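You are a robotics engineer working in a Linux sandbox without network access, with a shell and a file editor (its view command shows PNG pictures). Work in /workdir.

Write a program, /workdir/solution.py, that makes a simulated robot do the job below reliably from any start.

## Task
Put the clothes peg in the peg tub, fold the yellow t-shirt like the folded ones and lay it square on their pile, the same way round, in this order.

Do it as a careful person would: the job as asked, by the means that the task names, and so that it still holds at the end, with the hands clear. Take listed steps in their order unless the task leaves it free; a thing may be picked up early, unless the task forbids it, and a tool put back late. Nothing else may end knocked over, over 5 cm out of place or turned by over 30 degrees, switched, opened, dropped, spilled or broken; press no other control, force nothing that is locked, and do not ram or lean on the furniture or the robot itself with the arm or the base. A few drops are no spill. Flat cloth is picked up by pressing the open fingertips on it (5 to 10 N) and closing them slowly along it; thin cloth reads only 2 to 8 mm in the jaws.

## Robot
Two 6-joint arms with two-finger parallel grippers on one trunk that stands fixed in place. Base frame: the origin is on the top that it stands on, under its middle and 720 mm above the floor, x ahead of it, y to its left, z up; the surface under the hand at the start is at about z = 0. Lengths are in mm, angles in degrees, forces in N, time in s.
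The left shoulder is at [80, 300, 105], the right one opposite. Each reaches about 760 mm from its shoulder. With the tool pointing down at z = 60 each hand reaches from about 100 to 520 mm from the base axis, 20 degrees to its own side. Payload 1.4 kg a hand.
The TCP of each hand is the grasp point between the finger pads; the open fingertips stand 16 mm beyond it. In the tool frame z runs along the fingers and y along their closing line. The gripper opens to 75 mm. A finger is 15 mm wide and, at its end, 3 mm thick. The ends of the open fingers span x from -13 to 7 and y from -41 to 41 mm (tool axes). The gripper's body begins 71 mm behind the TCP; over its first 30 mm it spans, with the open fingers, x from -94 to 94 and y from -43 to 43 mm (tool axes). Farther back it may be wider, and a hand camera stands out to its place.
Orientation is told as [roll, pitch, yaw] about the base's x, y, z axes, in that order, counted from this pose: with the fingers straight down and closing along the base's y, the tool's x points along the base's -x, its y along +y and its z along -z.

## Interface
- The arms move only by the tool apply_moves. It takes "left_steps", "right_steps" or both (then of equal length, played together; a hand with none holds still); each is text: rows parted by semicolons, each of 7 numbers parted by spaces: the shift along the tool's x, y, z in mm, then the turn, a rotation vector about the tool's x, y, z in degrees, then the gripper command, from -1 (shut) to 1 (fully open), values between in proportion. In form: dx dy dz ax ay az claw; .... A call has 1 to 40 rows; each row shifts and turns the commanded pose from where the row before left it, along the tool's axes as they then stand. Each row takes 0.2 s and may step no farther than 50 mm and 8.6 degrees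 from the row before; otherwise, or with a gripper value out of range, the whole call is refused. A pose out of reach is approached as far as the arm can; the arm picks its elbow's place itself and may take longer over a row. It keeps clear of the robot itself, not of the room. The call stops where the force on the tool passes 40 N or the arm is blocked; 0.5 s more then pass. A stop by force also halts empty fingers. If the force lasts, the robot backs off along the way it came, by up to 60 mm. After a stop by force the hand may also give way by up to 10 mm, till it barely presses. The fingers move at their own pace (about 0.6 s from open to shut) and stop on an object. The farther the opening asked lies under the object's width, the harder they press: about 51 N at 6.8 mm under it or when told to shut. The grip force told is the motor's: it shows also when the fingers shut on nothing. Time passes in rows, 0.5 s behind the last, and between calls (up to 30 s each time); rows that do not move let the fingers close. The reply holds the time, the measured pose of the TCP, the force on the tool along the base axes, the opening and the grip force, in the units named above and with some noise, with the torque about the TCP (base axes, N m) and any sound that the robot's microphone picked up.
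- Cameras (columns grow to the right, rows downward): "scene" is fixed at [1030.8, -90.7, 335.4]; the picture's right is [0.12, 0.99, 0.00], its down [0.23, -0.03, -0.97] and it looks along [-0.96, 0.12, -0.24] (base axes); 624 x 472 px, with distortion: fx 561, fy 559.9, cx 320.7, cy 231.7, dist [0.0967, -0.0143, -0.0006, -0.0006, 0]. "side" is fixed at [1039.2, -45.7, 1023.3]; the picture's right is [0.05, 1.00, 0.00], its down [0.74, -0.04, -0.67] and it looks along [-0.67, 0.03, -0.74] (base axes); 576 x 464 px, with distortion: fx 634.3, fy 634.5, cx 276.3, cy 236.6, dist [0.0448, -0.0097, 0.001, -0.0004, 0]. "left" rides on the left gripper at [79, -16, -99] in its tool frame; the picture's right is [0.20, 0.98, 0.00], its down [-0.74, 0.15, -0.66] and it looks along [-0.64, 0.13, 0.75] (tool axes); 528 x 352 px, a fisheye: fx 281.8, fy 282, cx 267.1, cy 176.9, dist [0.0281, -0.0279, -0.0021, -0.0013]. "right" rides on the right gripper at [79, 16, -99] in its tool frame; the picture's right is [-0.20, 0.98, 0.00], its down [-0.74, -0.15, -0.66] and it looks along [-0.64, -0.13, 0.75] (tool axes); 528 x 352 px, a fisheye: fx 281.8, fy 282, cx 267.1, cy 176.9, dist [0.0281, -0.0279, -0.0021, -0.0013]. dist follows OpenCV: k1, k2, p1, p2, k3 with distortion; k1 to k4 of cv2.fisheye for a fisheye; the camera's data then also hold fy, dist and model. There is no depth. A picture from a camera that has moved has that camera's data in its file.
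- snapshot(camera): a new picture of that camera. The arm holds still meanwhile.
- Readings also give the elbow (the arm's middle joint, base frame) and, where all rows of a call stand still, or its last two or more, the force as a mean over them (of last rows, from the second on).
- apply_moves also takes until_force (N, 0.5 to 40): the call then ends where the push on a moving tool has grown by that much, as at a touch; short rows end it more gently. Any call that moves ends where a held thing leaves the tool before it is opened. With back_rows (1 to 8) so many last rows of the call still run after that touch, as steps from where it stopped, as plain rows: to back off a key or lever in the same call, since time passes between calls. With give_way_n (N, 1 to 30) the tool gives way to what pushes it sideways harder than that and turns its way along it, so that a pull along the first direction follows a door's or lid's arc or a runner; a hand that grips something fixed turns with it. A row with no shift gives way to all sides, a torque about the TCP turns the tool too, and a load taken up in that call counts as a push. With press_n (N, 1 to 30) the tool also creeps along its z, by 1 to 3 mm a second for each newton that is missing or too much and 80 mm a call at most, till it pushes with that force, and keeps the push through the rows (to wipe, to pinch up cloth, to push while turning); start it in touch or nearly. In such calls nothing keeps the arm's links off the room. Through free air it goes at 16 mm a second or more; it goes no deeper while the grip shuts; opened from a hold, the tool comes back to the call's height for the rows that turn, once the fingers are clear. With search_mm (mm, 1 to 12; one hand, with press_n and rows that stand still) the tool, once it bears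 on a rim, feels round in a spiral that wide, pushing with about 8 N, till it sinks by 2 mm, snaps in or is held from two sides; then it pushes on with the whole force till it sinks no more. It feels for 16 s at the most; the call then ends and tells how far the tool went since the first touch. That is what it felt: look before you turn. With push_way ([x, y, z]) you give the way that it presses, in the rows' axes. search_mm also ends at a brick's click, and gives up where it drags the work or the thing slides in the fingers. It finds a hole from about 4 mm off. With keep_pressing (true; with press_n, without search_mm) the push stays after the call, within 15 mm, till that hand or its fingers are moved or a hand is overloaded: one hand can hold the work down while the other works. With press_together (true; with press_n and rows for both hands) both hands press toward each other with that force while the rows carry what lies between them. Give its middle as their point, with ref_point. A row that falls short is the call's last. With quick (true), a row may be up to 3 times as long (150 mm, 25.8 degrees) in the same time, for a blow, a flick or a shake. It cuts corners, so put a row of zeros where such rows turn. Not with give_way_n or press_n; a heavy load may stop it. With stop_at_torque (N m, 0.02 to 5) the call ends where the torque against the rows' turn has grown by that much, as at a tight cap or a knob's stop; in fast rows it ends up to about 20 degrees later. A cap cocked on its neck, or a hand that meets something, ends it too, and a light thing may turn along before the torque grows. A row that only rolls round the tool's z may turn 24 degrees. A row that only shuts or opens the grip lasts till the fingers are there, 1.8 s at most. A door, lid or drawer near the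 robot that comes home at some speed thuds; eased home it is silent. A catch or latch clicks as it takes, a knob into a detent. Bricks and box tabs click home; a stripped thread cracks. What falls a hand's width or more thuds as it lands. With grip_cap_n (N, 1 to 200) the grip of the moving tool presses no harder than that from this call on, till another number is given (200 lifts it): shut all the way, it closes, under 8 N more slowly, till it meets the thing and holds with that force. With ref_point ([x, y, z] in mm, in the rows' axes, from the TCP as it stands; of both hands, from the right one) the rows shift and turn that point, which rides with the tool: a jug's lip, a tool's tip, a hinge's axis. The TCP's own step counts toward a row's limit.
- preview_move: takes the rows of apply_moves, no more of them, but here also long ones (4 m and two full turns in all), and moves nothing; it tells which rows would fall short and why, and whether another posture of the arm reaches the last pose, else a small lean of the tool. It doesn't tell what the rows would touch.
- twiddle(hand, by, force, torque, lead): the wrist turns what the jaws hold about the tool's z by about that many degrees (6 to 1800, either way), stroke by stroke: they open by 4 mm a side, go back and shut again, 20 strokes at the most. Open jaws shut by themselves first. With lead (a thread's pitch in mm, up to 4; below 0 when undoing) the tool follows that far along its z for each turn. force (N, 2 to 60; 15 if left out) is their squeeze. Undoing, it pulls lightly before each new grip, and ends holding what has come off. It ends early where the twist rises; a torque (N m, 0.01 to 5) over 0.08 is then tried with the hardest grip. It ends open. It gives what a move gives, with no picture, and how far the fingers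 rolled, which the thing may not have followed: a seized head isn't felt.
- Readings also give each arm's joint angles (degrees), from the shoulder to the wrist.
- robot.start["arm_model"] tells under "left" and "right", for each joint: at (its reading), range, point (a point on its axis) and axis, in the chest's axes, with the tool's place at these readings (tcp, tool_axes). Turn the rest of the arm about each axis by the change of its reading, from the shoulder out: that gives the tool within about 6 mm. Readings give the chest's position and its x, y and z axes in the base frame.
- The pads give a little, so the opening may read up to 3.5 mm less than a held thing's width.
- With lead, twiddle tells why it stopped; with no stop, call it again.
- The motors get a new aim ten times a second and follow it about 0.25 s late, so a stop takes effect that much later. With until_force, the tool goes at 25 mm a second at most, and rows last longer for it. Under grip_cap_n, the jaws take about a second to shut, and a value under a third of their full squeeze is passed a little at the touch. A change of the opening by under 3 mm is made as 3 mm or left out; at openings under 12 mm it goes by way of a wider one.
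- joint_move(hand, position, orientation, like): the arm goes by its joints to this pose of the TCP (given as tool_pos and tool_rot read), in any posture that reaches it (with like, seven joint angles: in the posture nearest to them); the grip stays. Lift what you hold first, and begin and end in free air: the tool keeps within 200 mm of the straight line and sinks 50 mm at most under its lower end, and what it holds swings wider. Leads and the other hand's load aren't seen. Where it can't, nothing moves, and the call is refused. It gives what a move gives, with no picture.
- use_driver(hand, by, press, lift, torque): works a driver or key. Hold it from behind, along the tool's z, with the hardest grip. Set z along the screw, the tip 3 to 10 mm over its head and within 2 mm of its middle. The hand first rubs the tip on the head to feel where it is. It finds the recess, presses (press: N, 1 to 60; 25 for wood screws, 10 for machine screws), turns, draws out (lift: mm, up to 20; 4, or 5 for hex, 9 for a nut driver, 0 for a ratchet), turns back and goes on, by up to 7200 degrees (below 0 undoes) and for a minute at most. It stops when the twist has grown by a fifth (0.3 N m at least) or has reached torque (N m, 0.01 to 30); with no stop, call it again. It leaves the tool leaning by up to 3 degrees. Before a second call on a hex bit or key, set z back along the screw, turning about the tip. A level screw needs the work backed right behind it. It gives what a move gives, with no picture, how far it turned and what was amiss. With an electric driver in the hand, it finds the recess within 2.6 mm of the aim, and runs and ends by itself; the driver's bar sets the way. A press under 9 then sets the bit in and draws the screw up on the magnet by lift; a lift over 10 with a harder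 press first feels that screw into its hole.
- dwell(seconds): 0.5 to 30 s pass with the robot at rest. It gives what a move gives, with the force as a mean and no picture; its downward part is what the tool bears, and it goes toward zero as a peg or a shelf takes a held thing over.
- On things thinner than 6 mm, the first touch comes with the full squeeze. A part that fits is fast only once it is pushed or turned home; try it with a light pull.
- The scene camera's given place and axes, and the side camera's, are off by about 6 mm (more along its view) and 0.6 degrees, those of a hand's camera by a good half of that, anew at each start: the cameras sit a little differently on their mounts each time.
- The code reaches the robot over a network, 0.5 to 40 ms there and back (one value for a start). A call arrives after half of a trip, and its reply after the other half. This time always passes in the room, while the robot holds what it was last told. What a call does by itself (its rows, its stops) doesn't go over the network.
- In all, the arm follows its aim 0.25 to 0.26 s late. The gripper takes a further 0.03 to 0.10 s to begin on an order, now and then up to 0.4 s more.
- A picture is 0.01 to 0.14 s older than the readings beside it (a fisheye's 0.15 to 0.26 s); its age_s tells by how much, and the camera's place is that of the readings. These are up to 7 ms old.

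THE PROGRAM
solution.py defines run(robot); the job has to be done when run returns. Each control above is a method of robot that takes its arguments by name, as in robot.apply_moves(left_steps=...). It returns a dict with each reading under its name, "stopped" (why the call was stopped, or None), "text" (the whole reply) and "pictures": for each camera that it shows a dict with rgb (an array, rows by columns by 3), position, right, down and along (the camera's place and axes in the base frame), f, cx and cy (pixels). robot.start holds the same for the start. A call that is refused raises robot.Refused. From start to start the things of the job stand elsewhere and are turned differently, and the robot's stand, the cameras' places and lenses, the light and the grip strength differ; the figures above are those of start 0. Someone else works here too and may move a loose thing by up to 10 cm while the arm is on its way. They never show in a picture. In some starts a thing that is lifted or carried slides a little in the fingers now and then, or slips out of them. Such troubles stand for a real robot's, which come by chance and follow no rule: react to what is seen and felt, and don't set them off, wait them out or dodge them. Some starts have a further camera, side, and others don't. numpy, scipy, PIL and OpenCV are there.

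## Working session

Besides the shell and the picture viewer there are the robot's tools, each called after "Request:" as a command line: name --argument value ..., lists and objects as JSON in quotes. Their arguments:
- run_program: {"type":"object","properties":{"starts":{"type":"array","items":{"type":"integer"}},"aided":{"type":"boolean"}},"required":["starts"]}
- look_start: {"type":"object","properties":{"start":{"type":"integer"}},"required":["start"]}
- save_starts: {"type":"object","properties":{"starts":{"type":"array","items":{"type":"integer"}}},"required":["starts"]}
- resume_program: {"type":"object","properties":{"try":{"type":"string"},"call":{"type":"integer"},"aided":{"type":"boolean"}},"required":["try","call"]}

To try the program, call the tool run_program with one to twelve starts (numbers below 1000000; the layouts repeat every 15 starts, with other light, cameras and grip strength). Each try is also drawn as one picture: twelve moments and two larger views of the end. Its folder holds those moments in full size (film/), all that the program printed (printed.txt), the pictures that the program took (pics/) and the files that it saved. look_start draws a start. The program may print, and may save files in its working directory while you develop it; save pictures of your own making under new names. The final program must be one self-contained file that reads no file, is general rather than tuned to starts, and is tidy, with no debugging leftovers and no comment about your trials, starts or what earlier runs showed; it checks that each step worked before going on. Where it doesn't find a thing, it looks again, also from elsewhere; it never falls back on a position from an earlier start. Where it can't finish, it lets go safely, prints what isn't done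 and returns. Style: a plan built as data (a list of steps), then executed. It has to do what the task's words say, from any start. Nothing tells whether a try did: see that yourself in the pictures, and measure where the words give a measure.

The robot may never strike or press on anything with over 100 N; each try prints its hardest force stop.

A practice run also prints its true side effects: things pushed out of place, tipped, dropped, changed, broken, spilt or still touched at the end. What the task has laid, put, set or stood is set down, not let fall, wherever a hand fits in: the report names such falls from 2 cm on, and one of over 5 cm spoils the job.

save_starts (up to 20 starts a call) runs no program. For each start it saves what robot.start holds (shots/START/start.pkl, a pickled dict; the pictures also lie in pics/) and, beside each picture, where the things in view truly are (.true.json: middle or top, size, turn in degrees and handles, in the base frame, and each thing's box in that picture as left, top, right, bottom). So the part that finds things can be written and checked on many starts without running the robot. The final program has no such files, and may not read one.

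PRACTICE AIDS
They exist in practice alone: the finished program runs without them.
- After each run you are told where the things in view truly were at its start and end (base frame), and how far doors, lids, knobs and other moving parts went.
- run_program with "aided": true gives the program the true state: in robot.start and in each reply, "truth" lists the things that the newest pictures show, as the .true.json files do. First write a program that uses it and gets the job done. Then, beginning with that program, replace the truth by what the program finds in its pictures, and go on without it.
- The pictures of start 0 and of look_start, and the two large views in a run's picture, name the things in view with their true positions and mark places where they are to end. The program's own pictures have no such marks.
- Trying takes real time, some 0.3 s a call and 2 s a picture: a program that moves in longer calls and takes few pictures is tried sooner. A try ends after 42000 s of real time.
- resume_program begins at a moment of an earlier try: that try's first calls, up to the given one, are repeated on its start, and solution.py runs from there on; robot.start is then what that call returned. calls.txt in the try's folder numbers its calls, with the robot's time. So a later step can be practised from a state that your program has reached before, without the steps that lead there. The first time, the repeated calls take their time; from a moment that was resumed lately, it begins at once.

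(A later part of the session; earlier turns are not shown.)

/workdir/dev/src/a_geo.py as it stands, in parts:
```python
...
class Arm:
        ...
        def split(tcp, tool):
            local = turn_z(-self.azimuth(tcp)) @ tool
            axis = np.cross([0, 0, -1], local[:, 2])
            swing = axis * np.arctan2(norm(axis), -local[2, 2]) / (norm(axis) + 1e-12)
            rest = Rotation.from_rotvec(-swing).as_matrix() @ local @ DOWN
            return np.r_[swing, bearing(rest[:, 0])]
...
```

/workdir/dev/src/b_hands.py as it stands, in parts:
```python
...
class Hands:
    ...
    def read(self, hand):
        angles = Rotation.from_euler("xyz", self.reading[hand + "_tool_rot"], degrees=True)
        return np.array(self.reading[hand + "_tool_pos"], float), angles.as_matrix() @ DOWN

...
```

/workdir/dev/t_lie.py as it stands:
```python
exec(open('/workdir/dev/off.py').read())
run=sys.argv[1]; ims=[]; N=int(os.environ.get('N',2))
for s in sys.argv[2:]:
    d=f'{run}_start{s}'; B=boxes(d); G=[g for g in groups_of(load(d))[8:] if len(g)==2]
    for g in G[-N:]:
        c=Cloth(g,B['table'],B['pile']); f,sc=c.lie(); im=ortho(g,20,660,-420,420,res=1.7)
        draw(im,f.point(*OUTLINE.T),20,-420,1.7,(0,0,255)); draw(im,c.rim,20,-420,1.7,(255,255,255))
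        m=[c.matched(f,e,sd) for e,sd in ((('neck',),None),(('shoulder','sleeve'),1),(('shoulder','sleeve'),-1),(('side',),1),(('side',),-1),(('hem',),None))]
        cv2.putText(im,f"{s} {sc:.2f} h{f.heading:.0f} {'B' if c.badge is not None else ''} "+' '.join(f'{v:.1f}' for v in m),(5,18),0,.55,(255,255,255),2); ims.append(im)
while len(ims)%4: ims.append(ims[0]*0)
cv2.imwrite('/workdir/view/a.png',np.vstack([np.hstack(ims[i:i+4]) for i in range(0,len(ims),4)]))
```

Request:
run_program --starts '[45,46,47,48,50,52,54,55,58,59]' --aided true

```text
start 45: the program ran to its end; ended at 162 s after 138 calls; force stops 0; side effects: none; picture: runs/039_start45/film.png
truly, at the start (base frame, mm): clothes peg middle [438.0, -93.0, 9.0], turned 17.0 degrees; tub top [285.0, -222.0, 4.0], turned 76.0 degrees; yellow t-shirt middle [300.0, 235.0, 26.0], its own corners (two of the hem, then the upper outer ends) [[351.0, 266.0, 6.0], [332.0, 216.0, 2.0], [285.0, 267.0, 1.0], [324.0, 91.0, 7.0]], the middle of its top edge [266.0, 191.0, 2.0], 21% lying open; peg tub middle [285.0, -222.0, 25.0], turned 76.0 degrees; price sign middle [363.0, -535.0, 48.0], turned 90.0 degrees; coin plate middle [415.0, -535.0, 38.0], turned 90.0 degrees; parts block middle [383.0, -535.0, 24.0], turned 90.0 degrees; centre rod middle [310.0, -535.0, 70.0], turned 90.0 degrees; chute plate middle [475.0, -535.0, 35.0], turned 90.0 degrees; dosing wheel middle [213.0, -535.0, 21.0], turned 90.0 degrees; folded yellow t-shirt middle [216.0, 572.0, 31.0], turned 102.0 degrees; folded yellow t-shirt middle [222.0, 584.0, 52.0], turned 101.0 degrees; folded yellow t-shirt middle [220.0, 579.0, 10.0], turned 99.0 degrees; coin box middle [392.0, -661.0, 51.0], turned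 105.0 degrees; domed lid middle [248.0, -665.0, 24.0], turned 90.0 degrees
truly, at the end (base frame, mm): clothes peg middle [474.0, -290.0, 13.0], turned 0.0 degrees; tub top [484.0, -292.0, 4.0], turned 89.0 degrees; yellow t-shirt middle [254.0, 2.0, 5.0], its own corners (two of the hem, then the upper outer ends) [[449.0, 218.0, 2.0], [508.0, -113.0, 5.0], [181.0, -254.0, 6.0], [157.0, 242.0, 12.0]], the middle of its top edge [71.0, -11.0, 2.0], 88% lying open; peg tub middle [484.0, -292.0, 25.0], turned 89.0 degrees; centre rod middle [310.0, -535.0, 70.0], turned 90.0 degrees; price sign middle [363.0, -535.0, 48.0], turned 90.0 degrees
Trying again: the left hand holds no cloth.
Trying again: a move was cut short (stopped in row 3 (right hand): the arm was blocked (hand on the robot's body); the commanded pose is now the measured one).
Trying again: a move was cut short (stopped in row 3 (left hand): the arm was blocked (arm near the robot's body); the commanded pose is now the measured one).

start 46: the program ran to its end; ended at 180 s after 152 calls; force stops 0; side effects: st tee on the floor; picture: runs/039_start46/film.png
truly, at the start (base frame, mm): clothes peg middle [396.0, -100.0, 9.0], turned 107.0 degrees; tub top [283.0, -115.0, 4.0], turned -83.0 degrees; yellow t-shirt middle [275.0, 207.0, 26.0], its own corners (two of the hem, then the upper outer ends) [[329.0, 232.0, 6.0], [304.0, 184.0, 2.0], [264.0, 240.0, 1.0], [281.0, 61.0, 7.0]], the middle of its top edge [236.0, 167.0, 2.0], 20% lying open; peg tub middle [283.0, -115.0, 25.0], turned -83.0 degrees; folded yellow t-shirt middle [253.0, 509.0, 31.0], turned 116.0 degrees; folded yellow t-shirt middle [256.0, 515.0, 52.0], turned 115.0 degrees; folded yellow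 t-shirt middle [255.0, 517.0, 10.0], turned 113.0 degrees; chute plate middle [425.0, -585.0, 35.0], turned 90.0 degrees; coin plate middle [365.0, -585.0, 38.0], turned 90.0 degrees; price sign middle [313.0, -585.0, 48.0], turned 90.0 degrees; parts block middle [333.0, -585.0, 24.0], turned 90.0 degrees; centre rod middle [260.0, -585.0, 70.0], turned 90.0 degrees; dosing wheel middle [163.0, -585.0, 21.0], turned 90.0 degrees; coin box middle [342.0, -711.0, 51.0], turned 105.0 degrees
truly, at the end (base frame, mm): clothes peg middle [416.0, -343.0, 13.0], turned -3.0 degrees; tub top [413.0, -340.0, 4.0], turned -90.0 degrees; yellow t-shirt middle [526.0, 52.0, -701.0], its own corners (two of the hem, then the upper outer ends) [[368.0, 131.0, -718.0], [412.0, 128.0, -680.0], [529.0, -38.0, -674.0], [637.0, -71.0, -719.0]], the middle of its top edge [680.0, -44.0, -718.0], 29% lying open; peg tub middle [413.0, -340.0, 25.0], turned -90.0 degrees; folded yellow t-shirt middle [256.0, 515.0, 52.0], turned 115.0 degrees; folded yellow t-shirt middle [253.0, 509.0, 31.0], turned 116.0 degrees

start 47: the program ran to its end; ended at 167 s after 142 calls; force stops 0; side effects: none; picture: runs/039_start47/film.png
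truly, at the start (base frame, mm): clothes peg middle [441.0, -139.0, 9.0], turned -84.0 degrees; tub top [193.0, -6.0, 4.0], turned 173.0 degrees; yellow t-shirt middle [290.0, 246.0, 26.0], its own corners (two of the hem, then the upper outer ends) [[342.0, 276.0, 6.0], [322.0, 226.0, 2.0], [276.0, 278.0, 1.0], [310.0, 102.0, 7.0]], the middle of its top edge [255.0, 203.0, 2.0], 20% lying open; price sign middle [363.0, -535.0, 48.0], turned 90.0 degrees; coin plate middle [415.0, -535.0, 38.0], turned 90.0 degrees; parts block middle [383.0, -535.0, 24.0], turned 90.0 degrees; chute plate middle [475.0, -535.0, 35.0], turned 90.0 degrees; centre rod middle [310.0, -535.0, 70.0], turned 90.0 degrees; folded yellow t-shirt middle [237.0, 533.0, 52.0], turned 70.0 degrees; folded yellow t-shirt middle [232.0, 532.0, 31.0], turned 71.0 degrees; folded yellow t-shirt middle [239.0, 534.0, 10.0], turned 68.0 degrees; dosing wheel middle [213.0, -535.0, 21.0], turned 90.0 degrees; peg tub middle [193.0, -6.0, 25.0], turned 173.0 degrees; coin box middle [392.0, -661.0, 51.0], turned 105.0 degrees; domed lid middle [248.0, -665.0, 24.0], turned 90.0 degrees
truly, at the end (base frame, mm): clothes peg middle [480.0, -288.0, 13.0], turned -90.0 degrees; tub top [480.0, -289.0, 4.0], turned 180.0 degrees; yellow t-shirt middle [258.0, 25.0, 5.0], its own corners (two of the hem, then the upper outer ends) [[439.0, 241.0, 11.0], [531.0, -103.0, 2.0], [173.0, -237.0, 5.0], [165.0, 264.0, 6.0]], the middle of its top edge [74.0, 19.0, 2.0], 88% lying open; peg tub middle [480.0, -289.0, 25.0], turned 180.0 degrees; centre rod middle [310.0, -535.0, 70.0], turned 90.0 degrees; price sign middle [363.0, -535.0, 48.0], turned 90.0 degrees; folded yellow t-shirt middle [237.0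, 533.0, 52.0], turned 70.0 degrees
truly, parts that move: window handle turns from 0 (shut) to 90 (open) degrees: 0 at the start, 0 to 0 on the way, 0 at the end
Trying again: a move was cut short (out of reach).
Trying again: a move was cut short (out of reach).
Trying again: a move was cut short (out of reach).

start 48: the program ran to its end; ended at 208 s after 173 calls; force stops 0; side effects: none; picture: runs/039_start48/film.png
truly, at the start (base frame, mm): clothes peg middle [292.0, -249.0, 9.0], turned -141.0 degrees; tub top [304.0, -72.0, 4.0], turned 103.0 degrees; yellow t-shirt middle [313.0, 272.0, 26.0], its own corners (two of the hem, then the upper outer ends) [[365.0, 302.0, 6.0], [345.0, 252.0, 2.0], [300.0, 304.0, 1.0], [333.0, 128.0, 7.0]], the middle of its top edge [278.0, 229.0, 2.0], 20% lying open; price sign middle [363.0, -535.0, 48.0], turned 90.0 degrees; coin plate middle [415.0, -535.0, 38.0], turned 90.0 degrees; parts block middle [383.0, -535.0, 24.0], turned 90.0 degrees; chute plate middle [475.0, -535.0, 35.0], turned 90.0 degrees; centre rod middle [310.0, -535.0, 70.0], turned 90.0 degrees; peg tub middle [304.0, -72.0, 25.0], turned 103.0 degrees; folded yellow t-shirt middle [198.0, 532.0, 52.0], turned 85.0 degrees; folded yellow t-shirt middle [194.0, 530.0, 31.0], turned 86.0 degrees; dosing wheel middle [213.0, -535.0, 21.0], turned 90.0 degrees; folded yellow t-shirt middle [200.0, 538.0, 10.0], turned 83.0 degrees; coin box middle [392.0, -661.0, 51.0], turned 105.0 degrees; domed lid middle [248.0, -665.0, 24.0], turned 90.0 degrees
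truly, at the end (base frame, mm): clothes peg middle [489.0, -296.0, 13.0], turned -176.0 degrees; tub top [484.0, -299.0, 4.0], turned 90.0 degrees; yellow t-shirt middle [359.0, 32.0, 9.0], its own corners (two of the hem, then the upper outer ends) [[218.0, 194.0, 8.0], [209.0, -142.0, 2.0], [343.0, -215.0, 1.0], [371.0, 293.0, 4.0]], the middle of its top edge [414.0, 42.0, 7.0], 52% lying open; peg tub middle [484.0, -299.0, 25.0], turned 90.0 degrees; centre rod middle [310.0, -535.0, 70.0], turned 90.0 degrees; price sign middle [363.0, -535.0, 48.0], turned 90.0 degrees
truly, parts that move: window handle turns from 0 (shut) to 90 (open) degrees: 0 at the start, 0 to 0 on the way, 0 at the end
Trying again: the right hand holds no cloth.

start 50: the program ran to its end; ended at 226 s after 190 calls; force stops 0; side effects: none; picture: runs/039_start50/film.png
truly, at the start (base frame, mm): clothes peg middle [381.0, -64.0, 9.0], turned -85.0 degrees; tub top [251.0, -104.0, 4.0], turned -49.0 degrees; yellow t-shirt middle [300.0, 264.0, 26.0], its own corners (two of the hem, then the upper outer ends) [[357.0, 282.0, 6.0], [326.0, 238.0, 2.0], [294.0, 299.0, 1.0], [287.0, 119.0, 7.0]], the middle of its top edge [256.0, 230.0, 2.0], 20% lying open; price sign middle [363.0, -535.0, 48.0], turned 90.0 degrees; coin plate middle [415.0, -535.0, 38.0], turned 90.0 degrees; parts block middle [383.0, -535.0, 24.0], turned 90.0 degrees; centre rod middle [310.0, -535.0, 70.0], turned 90.0 degrees; peg tub middle [251.0, -104.0, 25.0], turned -49.0 degrees; chute plate middle [475.0, -535.0, 35.0], turned 90.0 degrees; dosing wheel middle [213.0, -535.0, 21.0], turned 90.0 degrees; folded yellow t-shirt middle [211.0, 564.0, 31.0], turned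 121.0 degrees; folded yellow t-shirt middle [213.0, 570.0, 52.0], turned 120.0 degrees; folded yellow t-shirt middle [213.0, 572.0, 10.0], turned 118.0 degrees; coin box middle [392.0, -661.0, 51.0], turned 105.0 degrees; domed lid middle [248.0, -665.0, 24.0], turned 90.0 degrees
truly, at the end (base frame, mm): clothes peg middle [472.0, -297.0, 13.0], turned -177.0 degrees; tub top [469.0, -299.0, 4.0], turned -86.0 degrees; yellow t-shirt middle [383.0, 80.0, 14.0], its own corners (two of the hem, then the upper outer ends) [[418.0, -83.0, 2.0], [422.0, -152.0, 12.0], [270.0, 69.0, 1.0], [429.0, 230.0, 8.0]], the middle of its top edge [393.0, 237.0, 5.0], 40% lying open; peg tub middle [469.0, -299.0, 25.0], turned -86.0 degrees; centre rod middle [310.0, -535.0, 70.0], turned 90.0 degrees; price sign middle [363.0, -535.0, 48.0], turned 90.0 degrees
truly, parts that move: window handle turns from 0 (shut) to 90 (open) degrees: 0 at the start, 0 to 0 on the way, 0 at the end
Trying again: the left hand holds no cloth.

start 52: the program ran to its end; ended at 139 s after 121 calls; force stops 0; side effects: none; picture: runs/039_start52/film.png
truly, at the start (base frame, mm): clothes peg middle [348.0, -465.0, 9.0], turned -73.0 degrees; tub top [266.0, -316.0, 4.0], turned 75.0 degrees; yellow t-shirt middle [206.0, -28.0, 26.0], its own corners (two of the hem, then the upper outer ends) [[264.0, -13.0, 6.0], [231.0, -56.0, 2.0], [201.0, 6.0, 1.0], [188.0, -173.0, 7.0]], the middle of its top edge [161.0, -61.0, 2.0], 20% lying open; folded yellow t-shirt middle [285.0, 341.0, 52.0], turned 65.0 degrees; folded yellow t-shirt middle [280.0, 337.0, 31.0], turned 66.0 degrees; folded yellow t-shirt middle [287.0, 339.0, 10.0], turned 64.0 degrees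; centre rod middle [260.0, -785.0, 70.0], turned 90.0 degrees; dosing wheel middle [163.0, -785.0, 21.0], turned 90.0 degrees; price sign middle [313.0, -785.0, 48.0], turned 90.0 degrees; parts block middle [333.0, -785.0, 24.0], turned 90.0 degrees; coin plate middle [365.0, -785.0, 38.0], turned 90.0 degrees; chute plate middle [425.0, -785.0, 35.0], turned 90.0 degrees; domed lid middle [198.0, -915.0, 24.0], turned 90.0 degrees; peg tub middle [266.0, -316.0, 25.0], turned 75.0 degrees; coin box middle [342.0, -911.0, 51.0], turned 105.0 degrees
truly, at the end (base frame, mm): clothes peg middle [423.0, -546.0, 13.0], turned 0.0 degrees; tub top [425.0, -545.0, 4.0], turned 91.0 degrees; yellow t-shirt middle [296.0, -29.0, 0.0], its own corners (two of the hem, then the upper outer ends) [[521.0, 112.0, -64.0], [511.0, -218.0, -40.0], [163.0, -279.0, 8.0], [213.0, 184.0, 11.0]], the middle of its top edge [80.0, -6.0, 2.0], 87% lying open; folded yellow t-shirt middle [285.0, 341.0, 52.0], turned 65.0 degrees; folded yellow t-shirt middle [280.0, 337.0, 31.0], turned 66.0 degrees; folded yellow t-shirt middle [287.0, 339.0, 10.0], turned 64.0 degrees
truly, parts that move: window handle turns from 0 (shut) to 90 (open) degrees: 0 at the start, 0 to 0 on the way, 0 at the end

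start 54: the program ran to its end; ended at 185 s after 163 calls; force stops 0; side effects: none; picture: runs/039_start54/film.png
truly, at the start (base frame, mm): clothes peg middle [426.0, -77.0, 9.0], turned 175.0 degrees; tub top [290.0, -122.0, 4.0], turned 69.0 degrees; yellow t-shirt middle [203.0, 168.0, 26.0], its own corners (two of the hem, then the upper outer ends) [[249.0, 207.0, 6.0], [238.0, 154.0, 2.0], [184.0, 197.0, 1.0], [248.0, 29.0, 7.0]], the middle of its top edge [176.0, 120.0, 2.0], 20% lying open; peg tub middle [290.0, -122.0, 25.0], turned 69.0 degrees; price sign middle [363.0, -535.0, 48.0], turned 90.0 degrees; coin plate middle [415.0, -535.0, 38.0], turned 90.0 degrees; parts block middle [383.0, -535.0, 24.0], turned 90.0 degrees; chute plate middle [475.0, -535.0, 35.0], turned 90.0 degrees; centre rod middle [310.0, -535.0, 70.0], turned 90.0 degrees; dosing wheel middle [213.0, -535.0, 21.0], turned 90.0 degrees; folded yellow t-shirt middle [295.0, 644.0, 31.0], turned 75.0 degrees; folded yellow t-shirt middle [301.0, 643.0, 52.0], turned 73.0 degrees; folded yellow t-shirt middle [302.0, 647.0, 10.0], turned 72.0 degrees; coin box middle [392.0, -661.0, 51.0], turned 105.0 degrees; domed lid middle [248.0, -665.0, 24.0], turned 90.0 degrees
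truly, at the end (base frame, mm): clothes peg middle [476.0, -294.0, 13.0], turned -88.0 degrees; tub top [474.0, -290.0, 4.0], turned 91.0 degrees; yellow t-shirt middle [450.0, 32.0, 13.0], its own corners (two of the hem, then the upper outer ends) [[412.0, 342.0, 4.0], [384.0, 59.0, 2.0], [525.0, -70.0, 58.0], [314.0, 5.0, 8.0]], the middle of its top edge [509.0, -134.0, 2.0], 45% lying open; peg tub middle [474.0, -290.0, 25.0], turned 91.0 degrees; centre rod middle [310.0, -535.0, 70.0], turned 90.0 degrees; price sign middle [363.0, -535.0, 48.0], turned 90.0 degrees; coin plate middle [415.0, -535.0, 38.0], turned 90.0 degrees
truly, parts that move: window handle turns from 0 (shut) to 90 (open) degrees: 0 at the start, 0 to 0 on the way, 0 at the end
Trying again: a move was cut short (out of reach).
Trying again: a move was cut short (out of reach).

start 55: the program ran to its end; ended at 145 s after 120 calls; force stops 0; side effects: st tee on the floor; picture: runs/039_start55/film.png
truly, at the start (base frame, mm): clothes peg middle [374.0, -14.0, 9.0], turned 114.0 degrees; tub top [228.0, -201.0, 4.0], turned 34.0 degrees; yellow t-shirt middle [216.0, 217.0, 26.0], its own corners (two of the hem, then the upper outer ends) [[264.0, 251.0, 6.0], [249.0, 200.0, 2.0], [199.0, 247.0, 1.0], [250.0, 75.0, 7.0]], the middle of its top edge [185.0, 170.0, 2.0], 20% lying open; peg tub middle [228.0, -201.0, 25.0], turned 34.0 degrees; chute plate middle [375.0, -535.0, 35.0], turned 90.0 degrees; coin plate middle [315.0, -535.0, 38.0], turned 90.0 degrees; parts block middle [283.0, -535.0, 24.0], turned 90.0 degrees; price sign middle [263.0, -535.0, 48.0], turned 90.0 degrees; centre rod middle [210.0, -535.0, 70.0], turned 90.0 degrees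; dosing wheel middle [113.0, -535.0, 21.0], turned 90.0 degrees; coin box middle [292.0, -661.0, 51.0], turned 105.0 degrees; folded yellow t-shirt middle [173.0, 626.0, 31.0], turned 88.0 degrees; folded yellow t-shirt middle [177.0, 630.0, 52.0], turned 87.0 degrees; folded yellow t-shirt middle [179.0, 634.0, 10.0], turned 86.0 degrees
truly, at the end (base frame, mm): clothes peg middle [373.0, -294.0, 13.0], turned 2.0 degrees; tub top [373.0, -297.0, 4.0], turned 2.0 degrees; peg tub middle [373.0, -297.0, 25.0], turned 2.0 degrees; price sign middle [263.0, -535.0, 48.0], turned 90.0 degrees

start 58: the program ran to its end; ended at 191 s after 161 calls; force stops 0; side effects: none; picture: runs/039_start58/film.png
truly, at the start (base frame, mm): clothes peg middle [417.0, -224.0, 9.0], turned -88.0 degrees; tub top [357.0, -58.0, 4.0], turned 11.0 degrees; yellow t-shirt middle [217.0, 256.0, 26.0], its own corners (two of the hem, then the upper outer ends) [[265.0, 293.0, 6.0], [251.0, 241.0, 2.0], [199.0, 286.0, 1.0], [257.0, 116.0, 7.0]], the middle of its top edge [189.0, 209.0, 2.0], 20% lying open; price sign middle [363.0, -535.0, 48.0], turned 90.0 degrees; coin plate middle [415.0, -535.0, 38.0], turned 90.0 degrees; parts block middle [383.0, -535.0, 24.0], turned 90.0 degrees; centre rod middle [310.0, -535.0, 70.0], turned 90.0 degrees; peg tub middle [357.0, -58.0, 25.0], turned 11.0 degrees; chute plate middle [475.0, -535.0, 35.0], turned 90.0 degrees; folded yellow t-shirt middle [341.0, 583.0, 31.0], turned 110.0 degrees; folded yellow t-shirt middle [345.0, 590.0, 52.0], turned 109.0 degrees; folded yellow t-shirt middle [343.0, 588.0, 10.0], turned 108.0 degrees; dosing wheel middle [213.0, -535.0, 21.0], turned 90.0 degrees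; coin box middle [392.0, -661.0, 51.0], turned 105.0 degrees; domed lid middle [248.0, -665.0, 24.0], turned 90.0 degrees
truly, at the end (base frame, mm): clothes peg middle [477.0, -296.0, 13.0], turned -173.0 degrees; tub top [471.0, -296.0, 4.0], turned 5.0 degrees; yellow t-shirt middle [456.0, 24.0, 12.0], its own corners (two of the hem, then the upper outer ends) [[420.0, 338.0, 5.0], [380.0, 31.0, 2.0], [526.0, -51.0, 21.0], [329.0, -39.0, 4.0]], the middle of its top edge [543.0, -130.0, 0.0], 38% lying open; peg tub middle [471.0, -296.0, 25.0], turned 5.0 degrees; centre rod middle [310.0, -535.0, 70.0], turned 90.0 degrees
truly, parts that move: window handle turns from 0 (shut) to 90 (open) degrees: 0 at the start, 0 to 0 on the way, 0 at the end
Trying again: a move was cut short (out of reach).
Trying again: a move was cut short (out of reach).

start 59: the program ran to its end; ended at 169 s after 148 calls; force stops 0; side effects: st tee is still touched; picture: runs/039_start59/film.png
truly, at the start (base frame, mm): clothes peg middle [390.0, -262.0, 9.0], turned -143.0 degrees; tub top [250.0, -352.0, 4.0], turned -83.0 degrees; yellow t-shirt middle [203.0, -73.0, 26.0], its own corners (two of the hem, then the upper outer ends) [[261.0, -60.0, 6.0], [227.0, -102.0, 2.0], [199.0, -39.0, 1.0], [180.0, -218.0, 7.0]], the middle of its top edge [157.0, -105.0, 2.0], 20% lying open; folded yellow t-shirt middle [323.0, 239.0, 52.0], turned 94.0 degrees; folded yellow t-shirt middle [316.0, 229.0, 31.0], turned 96.0 degrees; folded yellow t-shirt middle [320.0, 238.0, 10.0], turned 93.0 degrees; peg tub middle [250.0, -352.0, 25.0], turned -83.0 degrees
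truly, at the end (base frame, mm): clothes peg middle [431.0, -542.0, 13.0], turned 178.0 degrees; tub top [430.0, -542.0, 4.0], turned -89.0 degrees; yellow t-shirt middle [204.0, -126.0, 11.0], its own corners (two of the hem, then the upper outer ends) [[338.0, -159.0, 7.0], [250.0, -281.0, 32.0], [177.0, -356.0, 10.0], [151.0, 152.0, 11.0]], the middle of its top edge [81.0, -109.0, 2.0], 51% lying open; folded yellow t-shirt middle [323.0, 239.0, 52.0], turned 94.0 degrees; folded yellow t-shirt middle [316.0, 229.0, 31.0], turned 96.0 degrees; folded yellow t-shirt middle [320.0, 238.0, 10.0], turned 93.0 degrees; peg tub middle [430.0, -542.0, 25.0], turned -89.0 degrees
Trying again: a move was cut short (out of reach).
Trying again: a move was cut short (out of reach).
Trying again: a move was cut short (out of reach).
Trying again: a move was cut short (out of reach).
```

```bash
cd /workdir; for s in 45 46 47 48 50 52 54 55 58 59; do echo "#### $s"; python3 - $s <<'EOF'
import sys,re
L=open(f'/workdir/runs/039_start{sys.argv[1]}/log.txt').read().split('\n'); out=[]
for i,l in enumerate(L):
    if l.startswith('table'): print(l[l.index('pile'):][:100])
    if l.startswith('fit'): out.append('\n '+l)
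    if l.startswith('RECOVER'): out.append('REC<'+re.sub(r'\[\d+ \d+s [\d.+]+\]','',L[i-1])[:150]+'>')
    if ' tauten' in l and ' tauten' not in L[i+1]:
        t=re.findall(r'\|[lr] \[(-?\d+),(-?\d+),(-?\d+)\]',l); out.append(f'span{int(t[0][1])-int(t[1][1])}')
print(' '.join(out)[1:])
EOF
done; N=6 python3 dev/t_lie.py 039 45 47 52 59 2>&1 | tail -1
```

```text
#### 45
pile [226,577] 8 [225,207] 51.0 middle 0.0 truth [('[222,584,52]', 11.0)]
 fit [401,222] 167 0.28 face 1 [0.4 0.1 0.  0.  0.  0. ] span531 
 fit [496,45] -177 0.44 face -1 [0.4 0.7 0.4 0.2 0.4 0.2] span374 
 fit [64,-8] 3 0.58 face 1 [0.8 0.8 0.2 0.3 0.2 0.5] REC< nip  |l [125,164,-4]e[-3,4,-5] h-115 t3 lv3 F[0,0,0] op0.0 |r [138,-180,-5]e[-5,-7,-5] h121 t3 lv-3 F[-3,-1,4] op0.0> 
 fit [59,-10] 2 0.63 face 1 [0.9 0.8 0.2 0.4 0.2 0.6] REC< nip stopped in row 3 (right hand): the arm was blocked (hand on the robot's body); the commanded pose is now the measured one right hand out of reach> 
 fit [59,-11] 2 0.63 face 1 [0.9 0.8 0.2 0.4 0.2 0.5] REC< nip stopped in row 3 (left hand): the arm was blocked (arm near the robot's body); the commanded pose is now the measured one right hand out of reach> 
 fit [59,-12] 2 0.62 face 1 [0.9 0.8 0.2 0.3 0.2 0.5]
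#### 46
pile [259,511] 24 [229,226] 60.0 middle 0.0 truth [('[256,515,52]', 25.0)]
 fit [376,184] 160 0.27 face 1 [0.4 0.1 0.  0.  0.  0. ] span558 
 fit [413,21] 175 0.27 face 1 [0.3 0.3 0.2 0.1 0.  0.2] span564 
 fit [522,158] -169 0.31 face 1 [0.4 0.4 0.  0.  0.4 0. ] span593
#### 47
pile [238,529] -22 [225,210] 55.0 middle 0.0 truth [('[237,533,52]', -20.0)]
 fit [395,238] 165 0.28 face 1 [0.4 0.1 0.  0.  0.  0. ] span501 
 fit [502,54] -177 0.39 face -1 [0.9 0.6 0.  0.1 0.4 0.1] span378 
 fit [62,20] 1 0.6 face 1 [0.9 0.9 0.2 0.3 0.1 0.6] REC< nip  left hand out of reach, approached as far as the arm can: row 1 (row 1: the arm would meet the robot's body; short by 25.0 mm and 0.0 degrees) |> 
 fit [65,13] 2 0.6 face 1 [0.9 0.9 0.2 0.3 0.1 0.7] REC< nip  left hand out of reach, approached as far as the arm can: row 1 (row 1: the arm would meet the robot's body; short by 18.0 mm and 0.0 degrees) |> 
 fit [65,19] 1 0.61 face 1 [0.8 0.9 0.2 0.4 0.1 0.8] REC< nip  left hand out of reach, approached as far as the arm can: row 1 (row 1: the arm would meet the robot's body; short by 20.0 mm and 0.0 degrees) |> 
 fit [62,17] 1 0.61 face 1 [0.9 0.9 0.2 0.4 0.1 0.7]
#### 48
pile [202,518] -8 [219,207] 59.0 middle 0.0 truth [('[198,532,52]', -5.0)]
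 fit [415,258] 166 0.25 face 1 [0.4 0.  0.  0.  0.  0. ] span534 
 fit [491,48] -177 0.41 face -1 [0.7 0.5 0.3 0.2 0.2 0.1] span382 
 fit [60,3] 1 0.51 face 1 [0.8 0.9 0.  0.2 0.2 0.6] REC< nip  |l [126,179,-5]e[-7,10,-5] h-117 t2 lv2 F[-2,1,4] op1.1 |r [124,-177,-4]e[-5,-10,-4] h118 t2 lv-2 F[-2,0,8] op0.0> 
 fit [55,8] 2 0.46 face 1 [0.2 0.9 0.1 0.3 0.3 0.8] span560 
 fit [312,52] -2 0.41 face -1 [0.9 0.1 0.  0.  0.6 0.6] span523 
 fit [235,-86] 25 0.21 face -1 [0.7 0.3 0.1 0.  0.7 0. ]
#### 50
pile [216,563] 30 [223,204] 67.0 middle 0.0 truth [('[213,570,52]', 30.0)]
 fit [396,229] 154 0.27 face 1 [0.4 0.1 0.  0.  0.  0. ] span528 
 fit [490,102] -171 0.36 face -1 [0.8 0.3 0.2 0.2 0.1 0. ] span526 
 fit [263,84] 10 0.26 face -1 [0.2 0.4 0.  0.  0.3 0.2] span596 
 fit [307,107] -8 0.43 face -1 [0.6 0.7 0.  0.  0.1 0.8] span528 
 fit [252,186] -3 0.14 face -1 [0.  0.6 0.  0.  0.  0.1] REC< nip  |l [418,313,3]e[8,18,3] h-19 t0 lv0 F[5,4,8] op0.0> 
 fit [253,192] -4 0.12 face -1 [0.  0.6 0.  0.  0.  0.1]
#### 52
pile [286,338] -25 [230,217] 52.0 middle -38.47890221317499 truth [('[285,341,52]', -25.0)]
 fit [302,-69] 150 0.26 face 1 [0.4 0.1 0.  0.  0.  0. ] span591 
 fit [296,-111] -5 0.41 face 1 [0.7 0.7 0.  0.2 0.6 0.2] span379 
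 fit [73,-17] -4 0.53 face 1 [0.7 0.7 0.6 0.7 0.4 0.9]
#### 54
pile [310,637] -17 [226,212] 57.0 middle 0.0 truth [('[301,643,52]', -17.0)]
 fit [311,168] 173 0.27 face 1 [0.4 0.1 0.  0.  0.  0. ] span527 
 fit [496,61] -172 0.39 face -1 [0.8 0.5 0.3 0.2 0.7 0. ] span434 
 fit [496,94] -163 0.26 face 1 [0.3 0.3 0.3 0.3 0.  0. ] REC< nip  left hand out of reach, approached as far as the arm can: row 1 (row 1: the arm would meet the robot's body; short by 34.0 mm and 5.0 degrees) |> 
 fit [92,30] 5 0.28 face 1 [0.3 0.2 0.4 0.4 0.  0.4] REC< nip  left hand out of reach, approached as far as the arm can: row 1 (row 1: the arm would meet the robot's body; short by 30.0 mm and 5.0 degrees) |> 
 fit [92,31] 5 0.27 face 1 [0.3 0.2 0.4 0.4 0.  0.4] span586 
 fit [564,20] -169 0.31 face 1 [0.5 0.3 0.  0.  0.  0.4]
#### 55
pile [185,628] -3 [228,213] 56.0 middle 0.0 truth [('[177,630,52]', -3.0)]
 fit [320,214] 171 0.28 face 1 [0.4 0.1 0.  0.  0.  0. ] span531 
 fit [157,33] -4 0.35 face -1 [0.4 0.4 0.  0.  0.7 0.2] span560
#### 58
pile [348,592] 20 [226,207] 56.0 middle 0.0 truth [('[345,590,52]', 19.0)]
 fit [319,252] 173 0.24 face 1 [0.4 0.  0.  0.  0.  0. ] span535 
 fit [501,62] -178 0.38 face -1 [0.5 0.7 0.  0.1 0.2 0.2] span410 
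 fit [89,19] 2 0.27 face 1 [0.3 0.3 0.5 0.3 0.  0.3] REC< nip  left hand out of reach, approached as far as the arm can: row 1 (row 1: the arm would meet the robot's body; short by 33.0 mm and 6.0 degrees) |> 
 fit [92,0] 5 0.28 face 1 [0.3 0.2 0.5 0.3 0.  0.1] REC< nip  left hand out of reach, approached as far as the arm can: row 1 (row 1: the arm would meet the robot's body; short by 32.0 mm and 4.0 degrees) |> 
 fit [91,1] 5 0.28 face 1 [0.3 0.2 0.5 0.3 0.  0.1] span587 
 fit [323,21] 26 0.26 face 1 [0.  0.6 0.  0.  0.  0.3]
#### 59
pile [324,238] 4 [230,208] 55.0 middle -103.69542133109782 truth [('[323,239,52]', 4.0)]
 fit [301,-117] 149 0.26 face 1 [0.4 0.1 0.  0.  0.  0. ] span505 
 fit [462,-192] -174 0.46 face -1 [0.5 0.7 0.  0.  0.8 0.1] span378 REC< lay_by_shoulders  right hand out of reach, approached as far as the arm can: row 1 (row 1: the arm would meet the robot's body; short by 23.0 mm and > 
 fit [63,-110] 4 0.53 face 1 [0.9 0.7 0.  0.  0.2 0.4] REC< nip  right hand out of reach, approached as far as the arm can: row 1 (row 1: the arm would meet the robot's body; short by 31.0 mm and 5.0 degrees) > 
 fit [63,-109] 4 0.53 face 1 [0.8 0.8 0.  0.  0.2 0.6] REC< nip  right hand out of reach, approached as far as the arm can: row 1 (row 1: the arm would meet the robot's body; short by 32.0 mm and 5.0 degrees) > 
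 fit [63,-108] 3 0.55 face 1 [0.8 0.8 0.  0.  0.2 0.6] REC< nip  right hand out of reach, approached as far as the arm can: row 1 (row 1: the arm would meet the robot's body; short by 28.0 mm and 5.0 degrees) > 
 fit [62,-111] 3 0.55 face 1 [0.8 0.8 0.  0.  0.2 0.7]
Trouble: the t-shirt isn't to be seen
```

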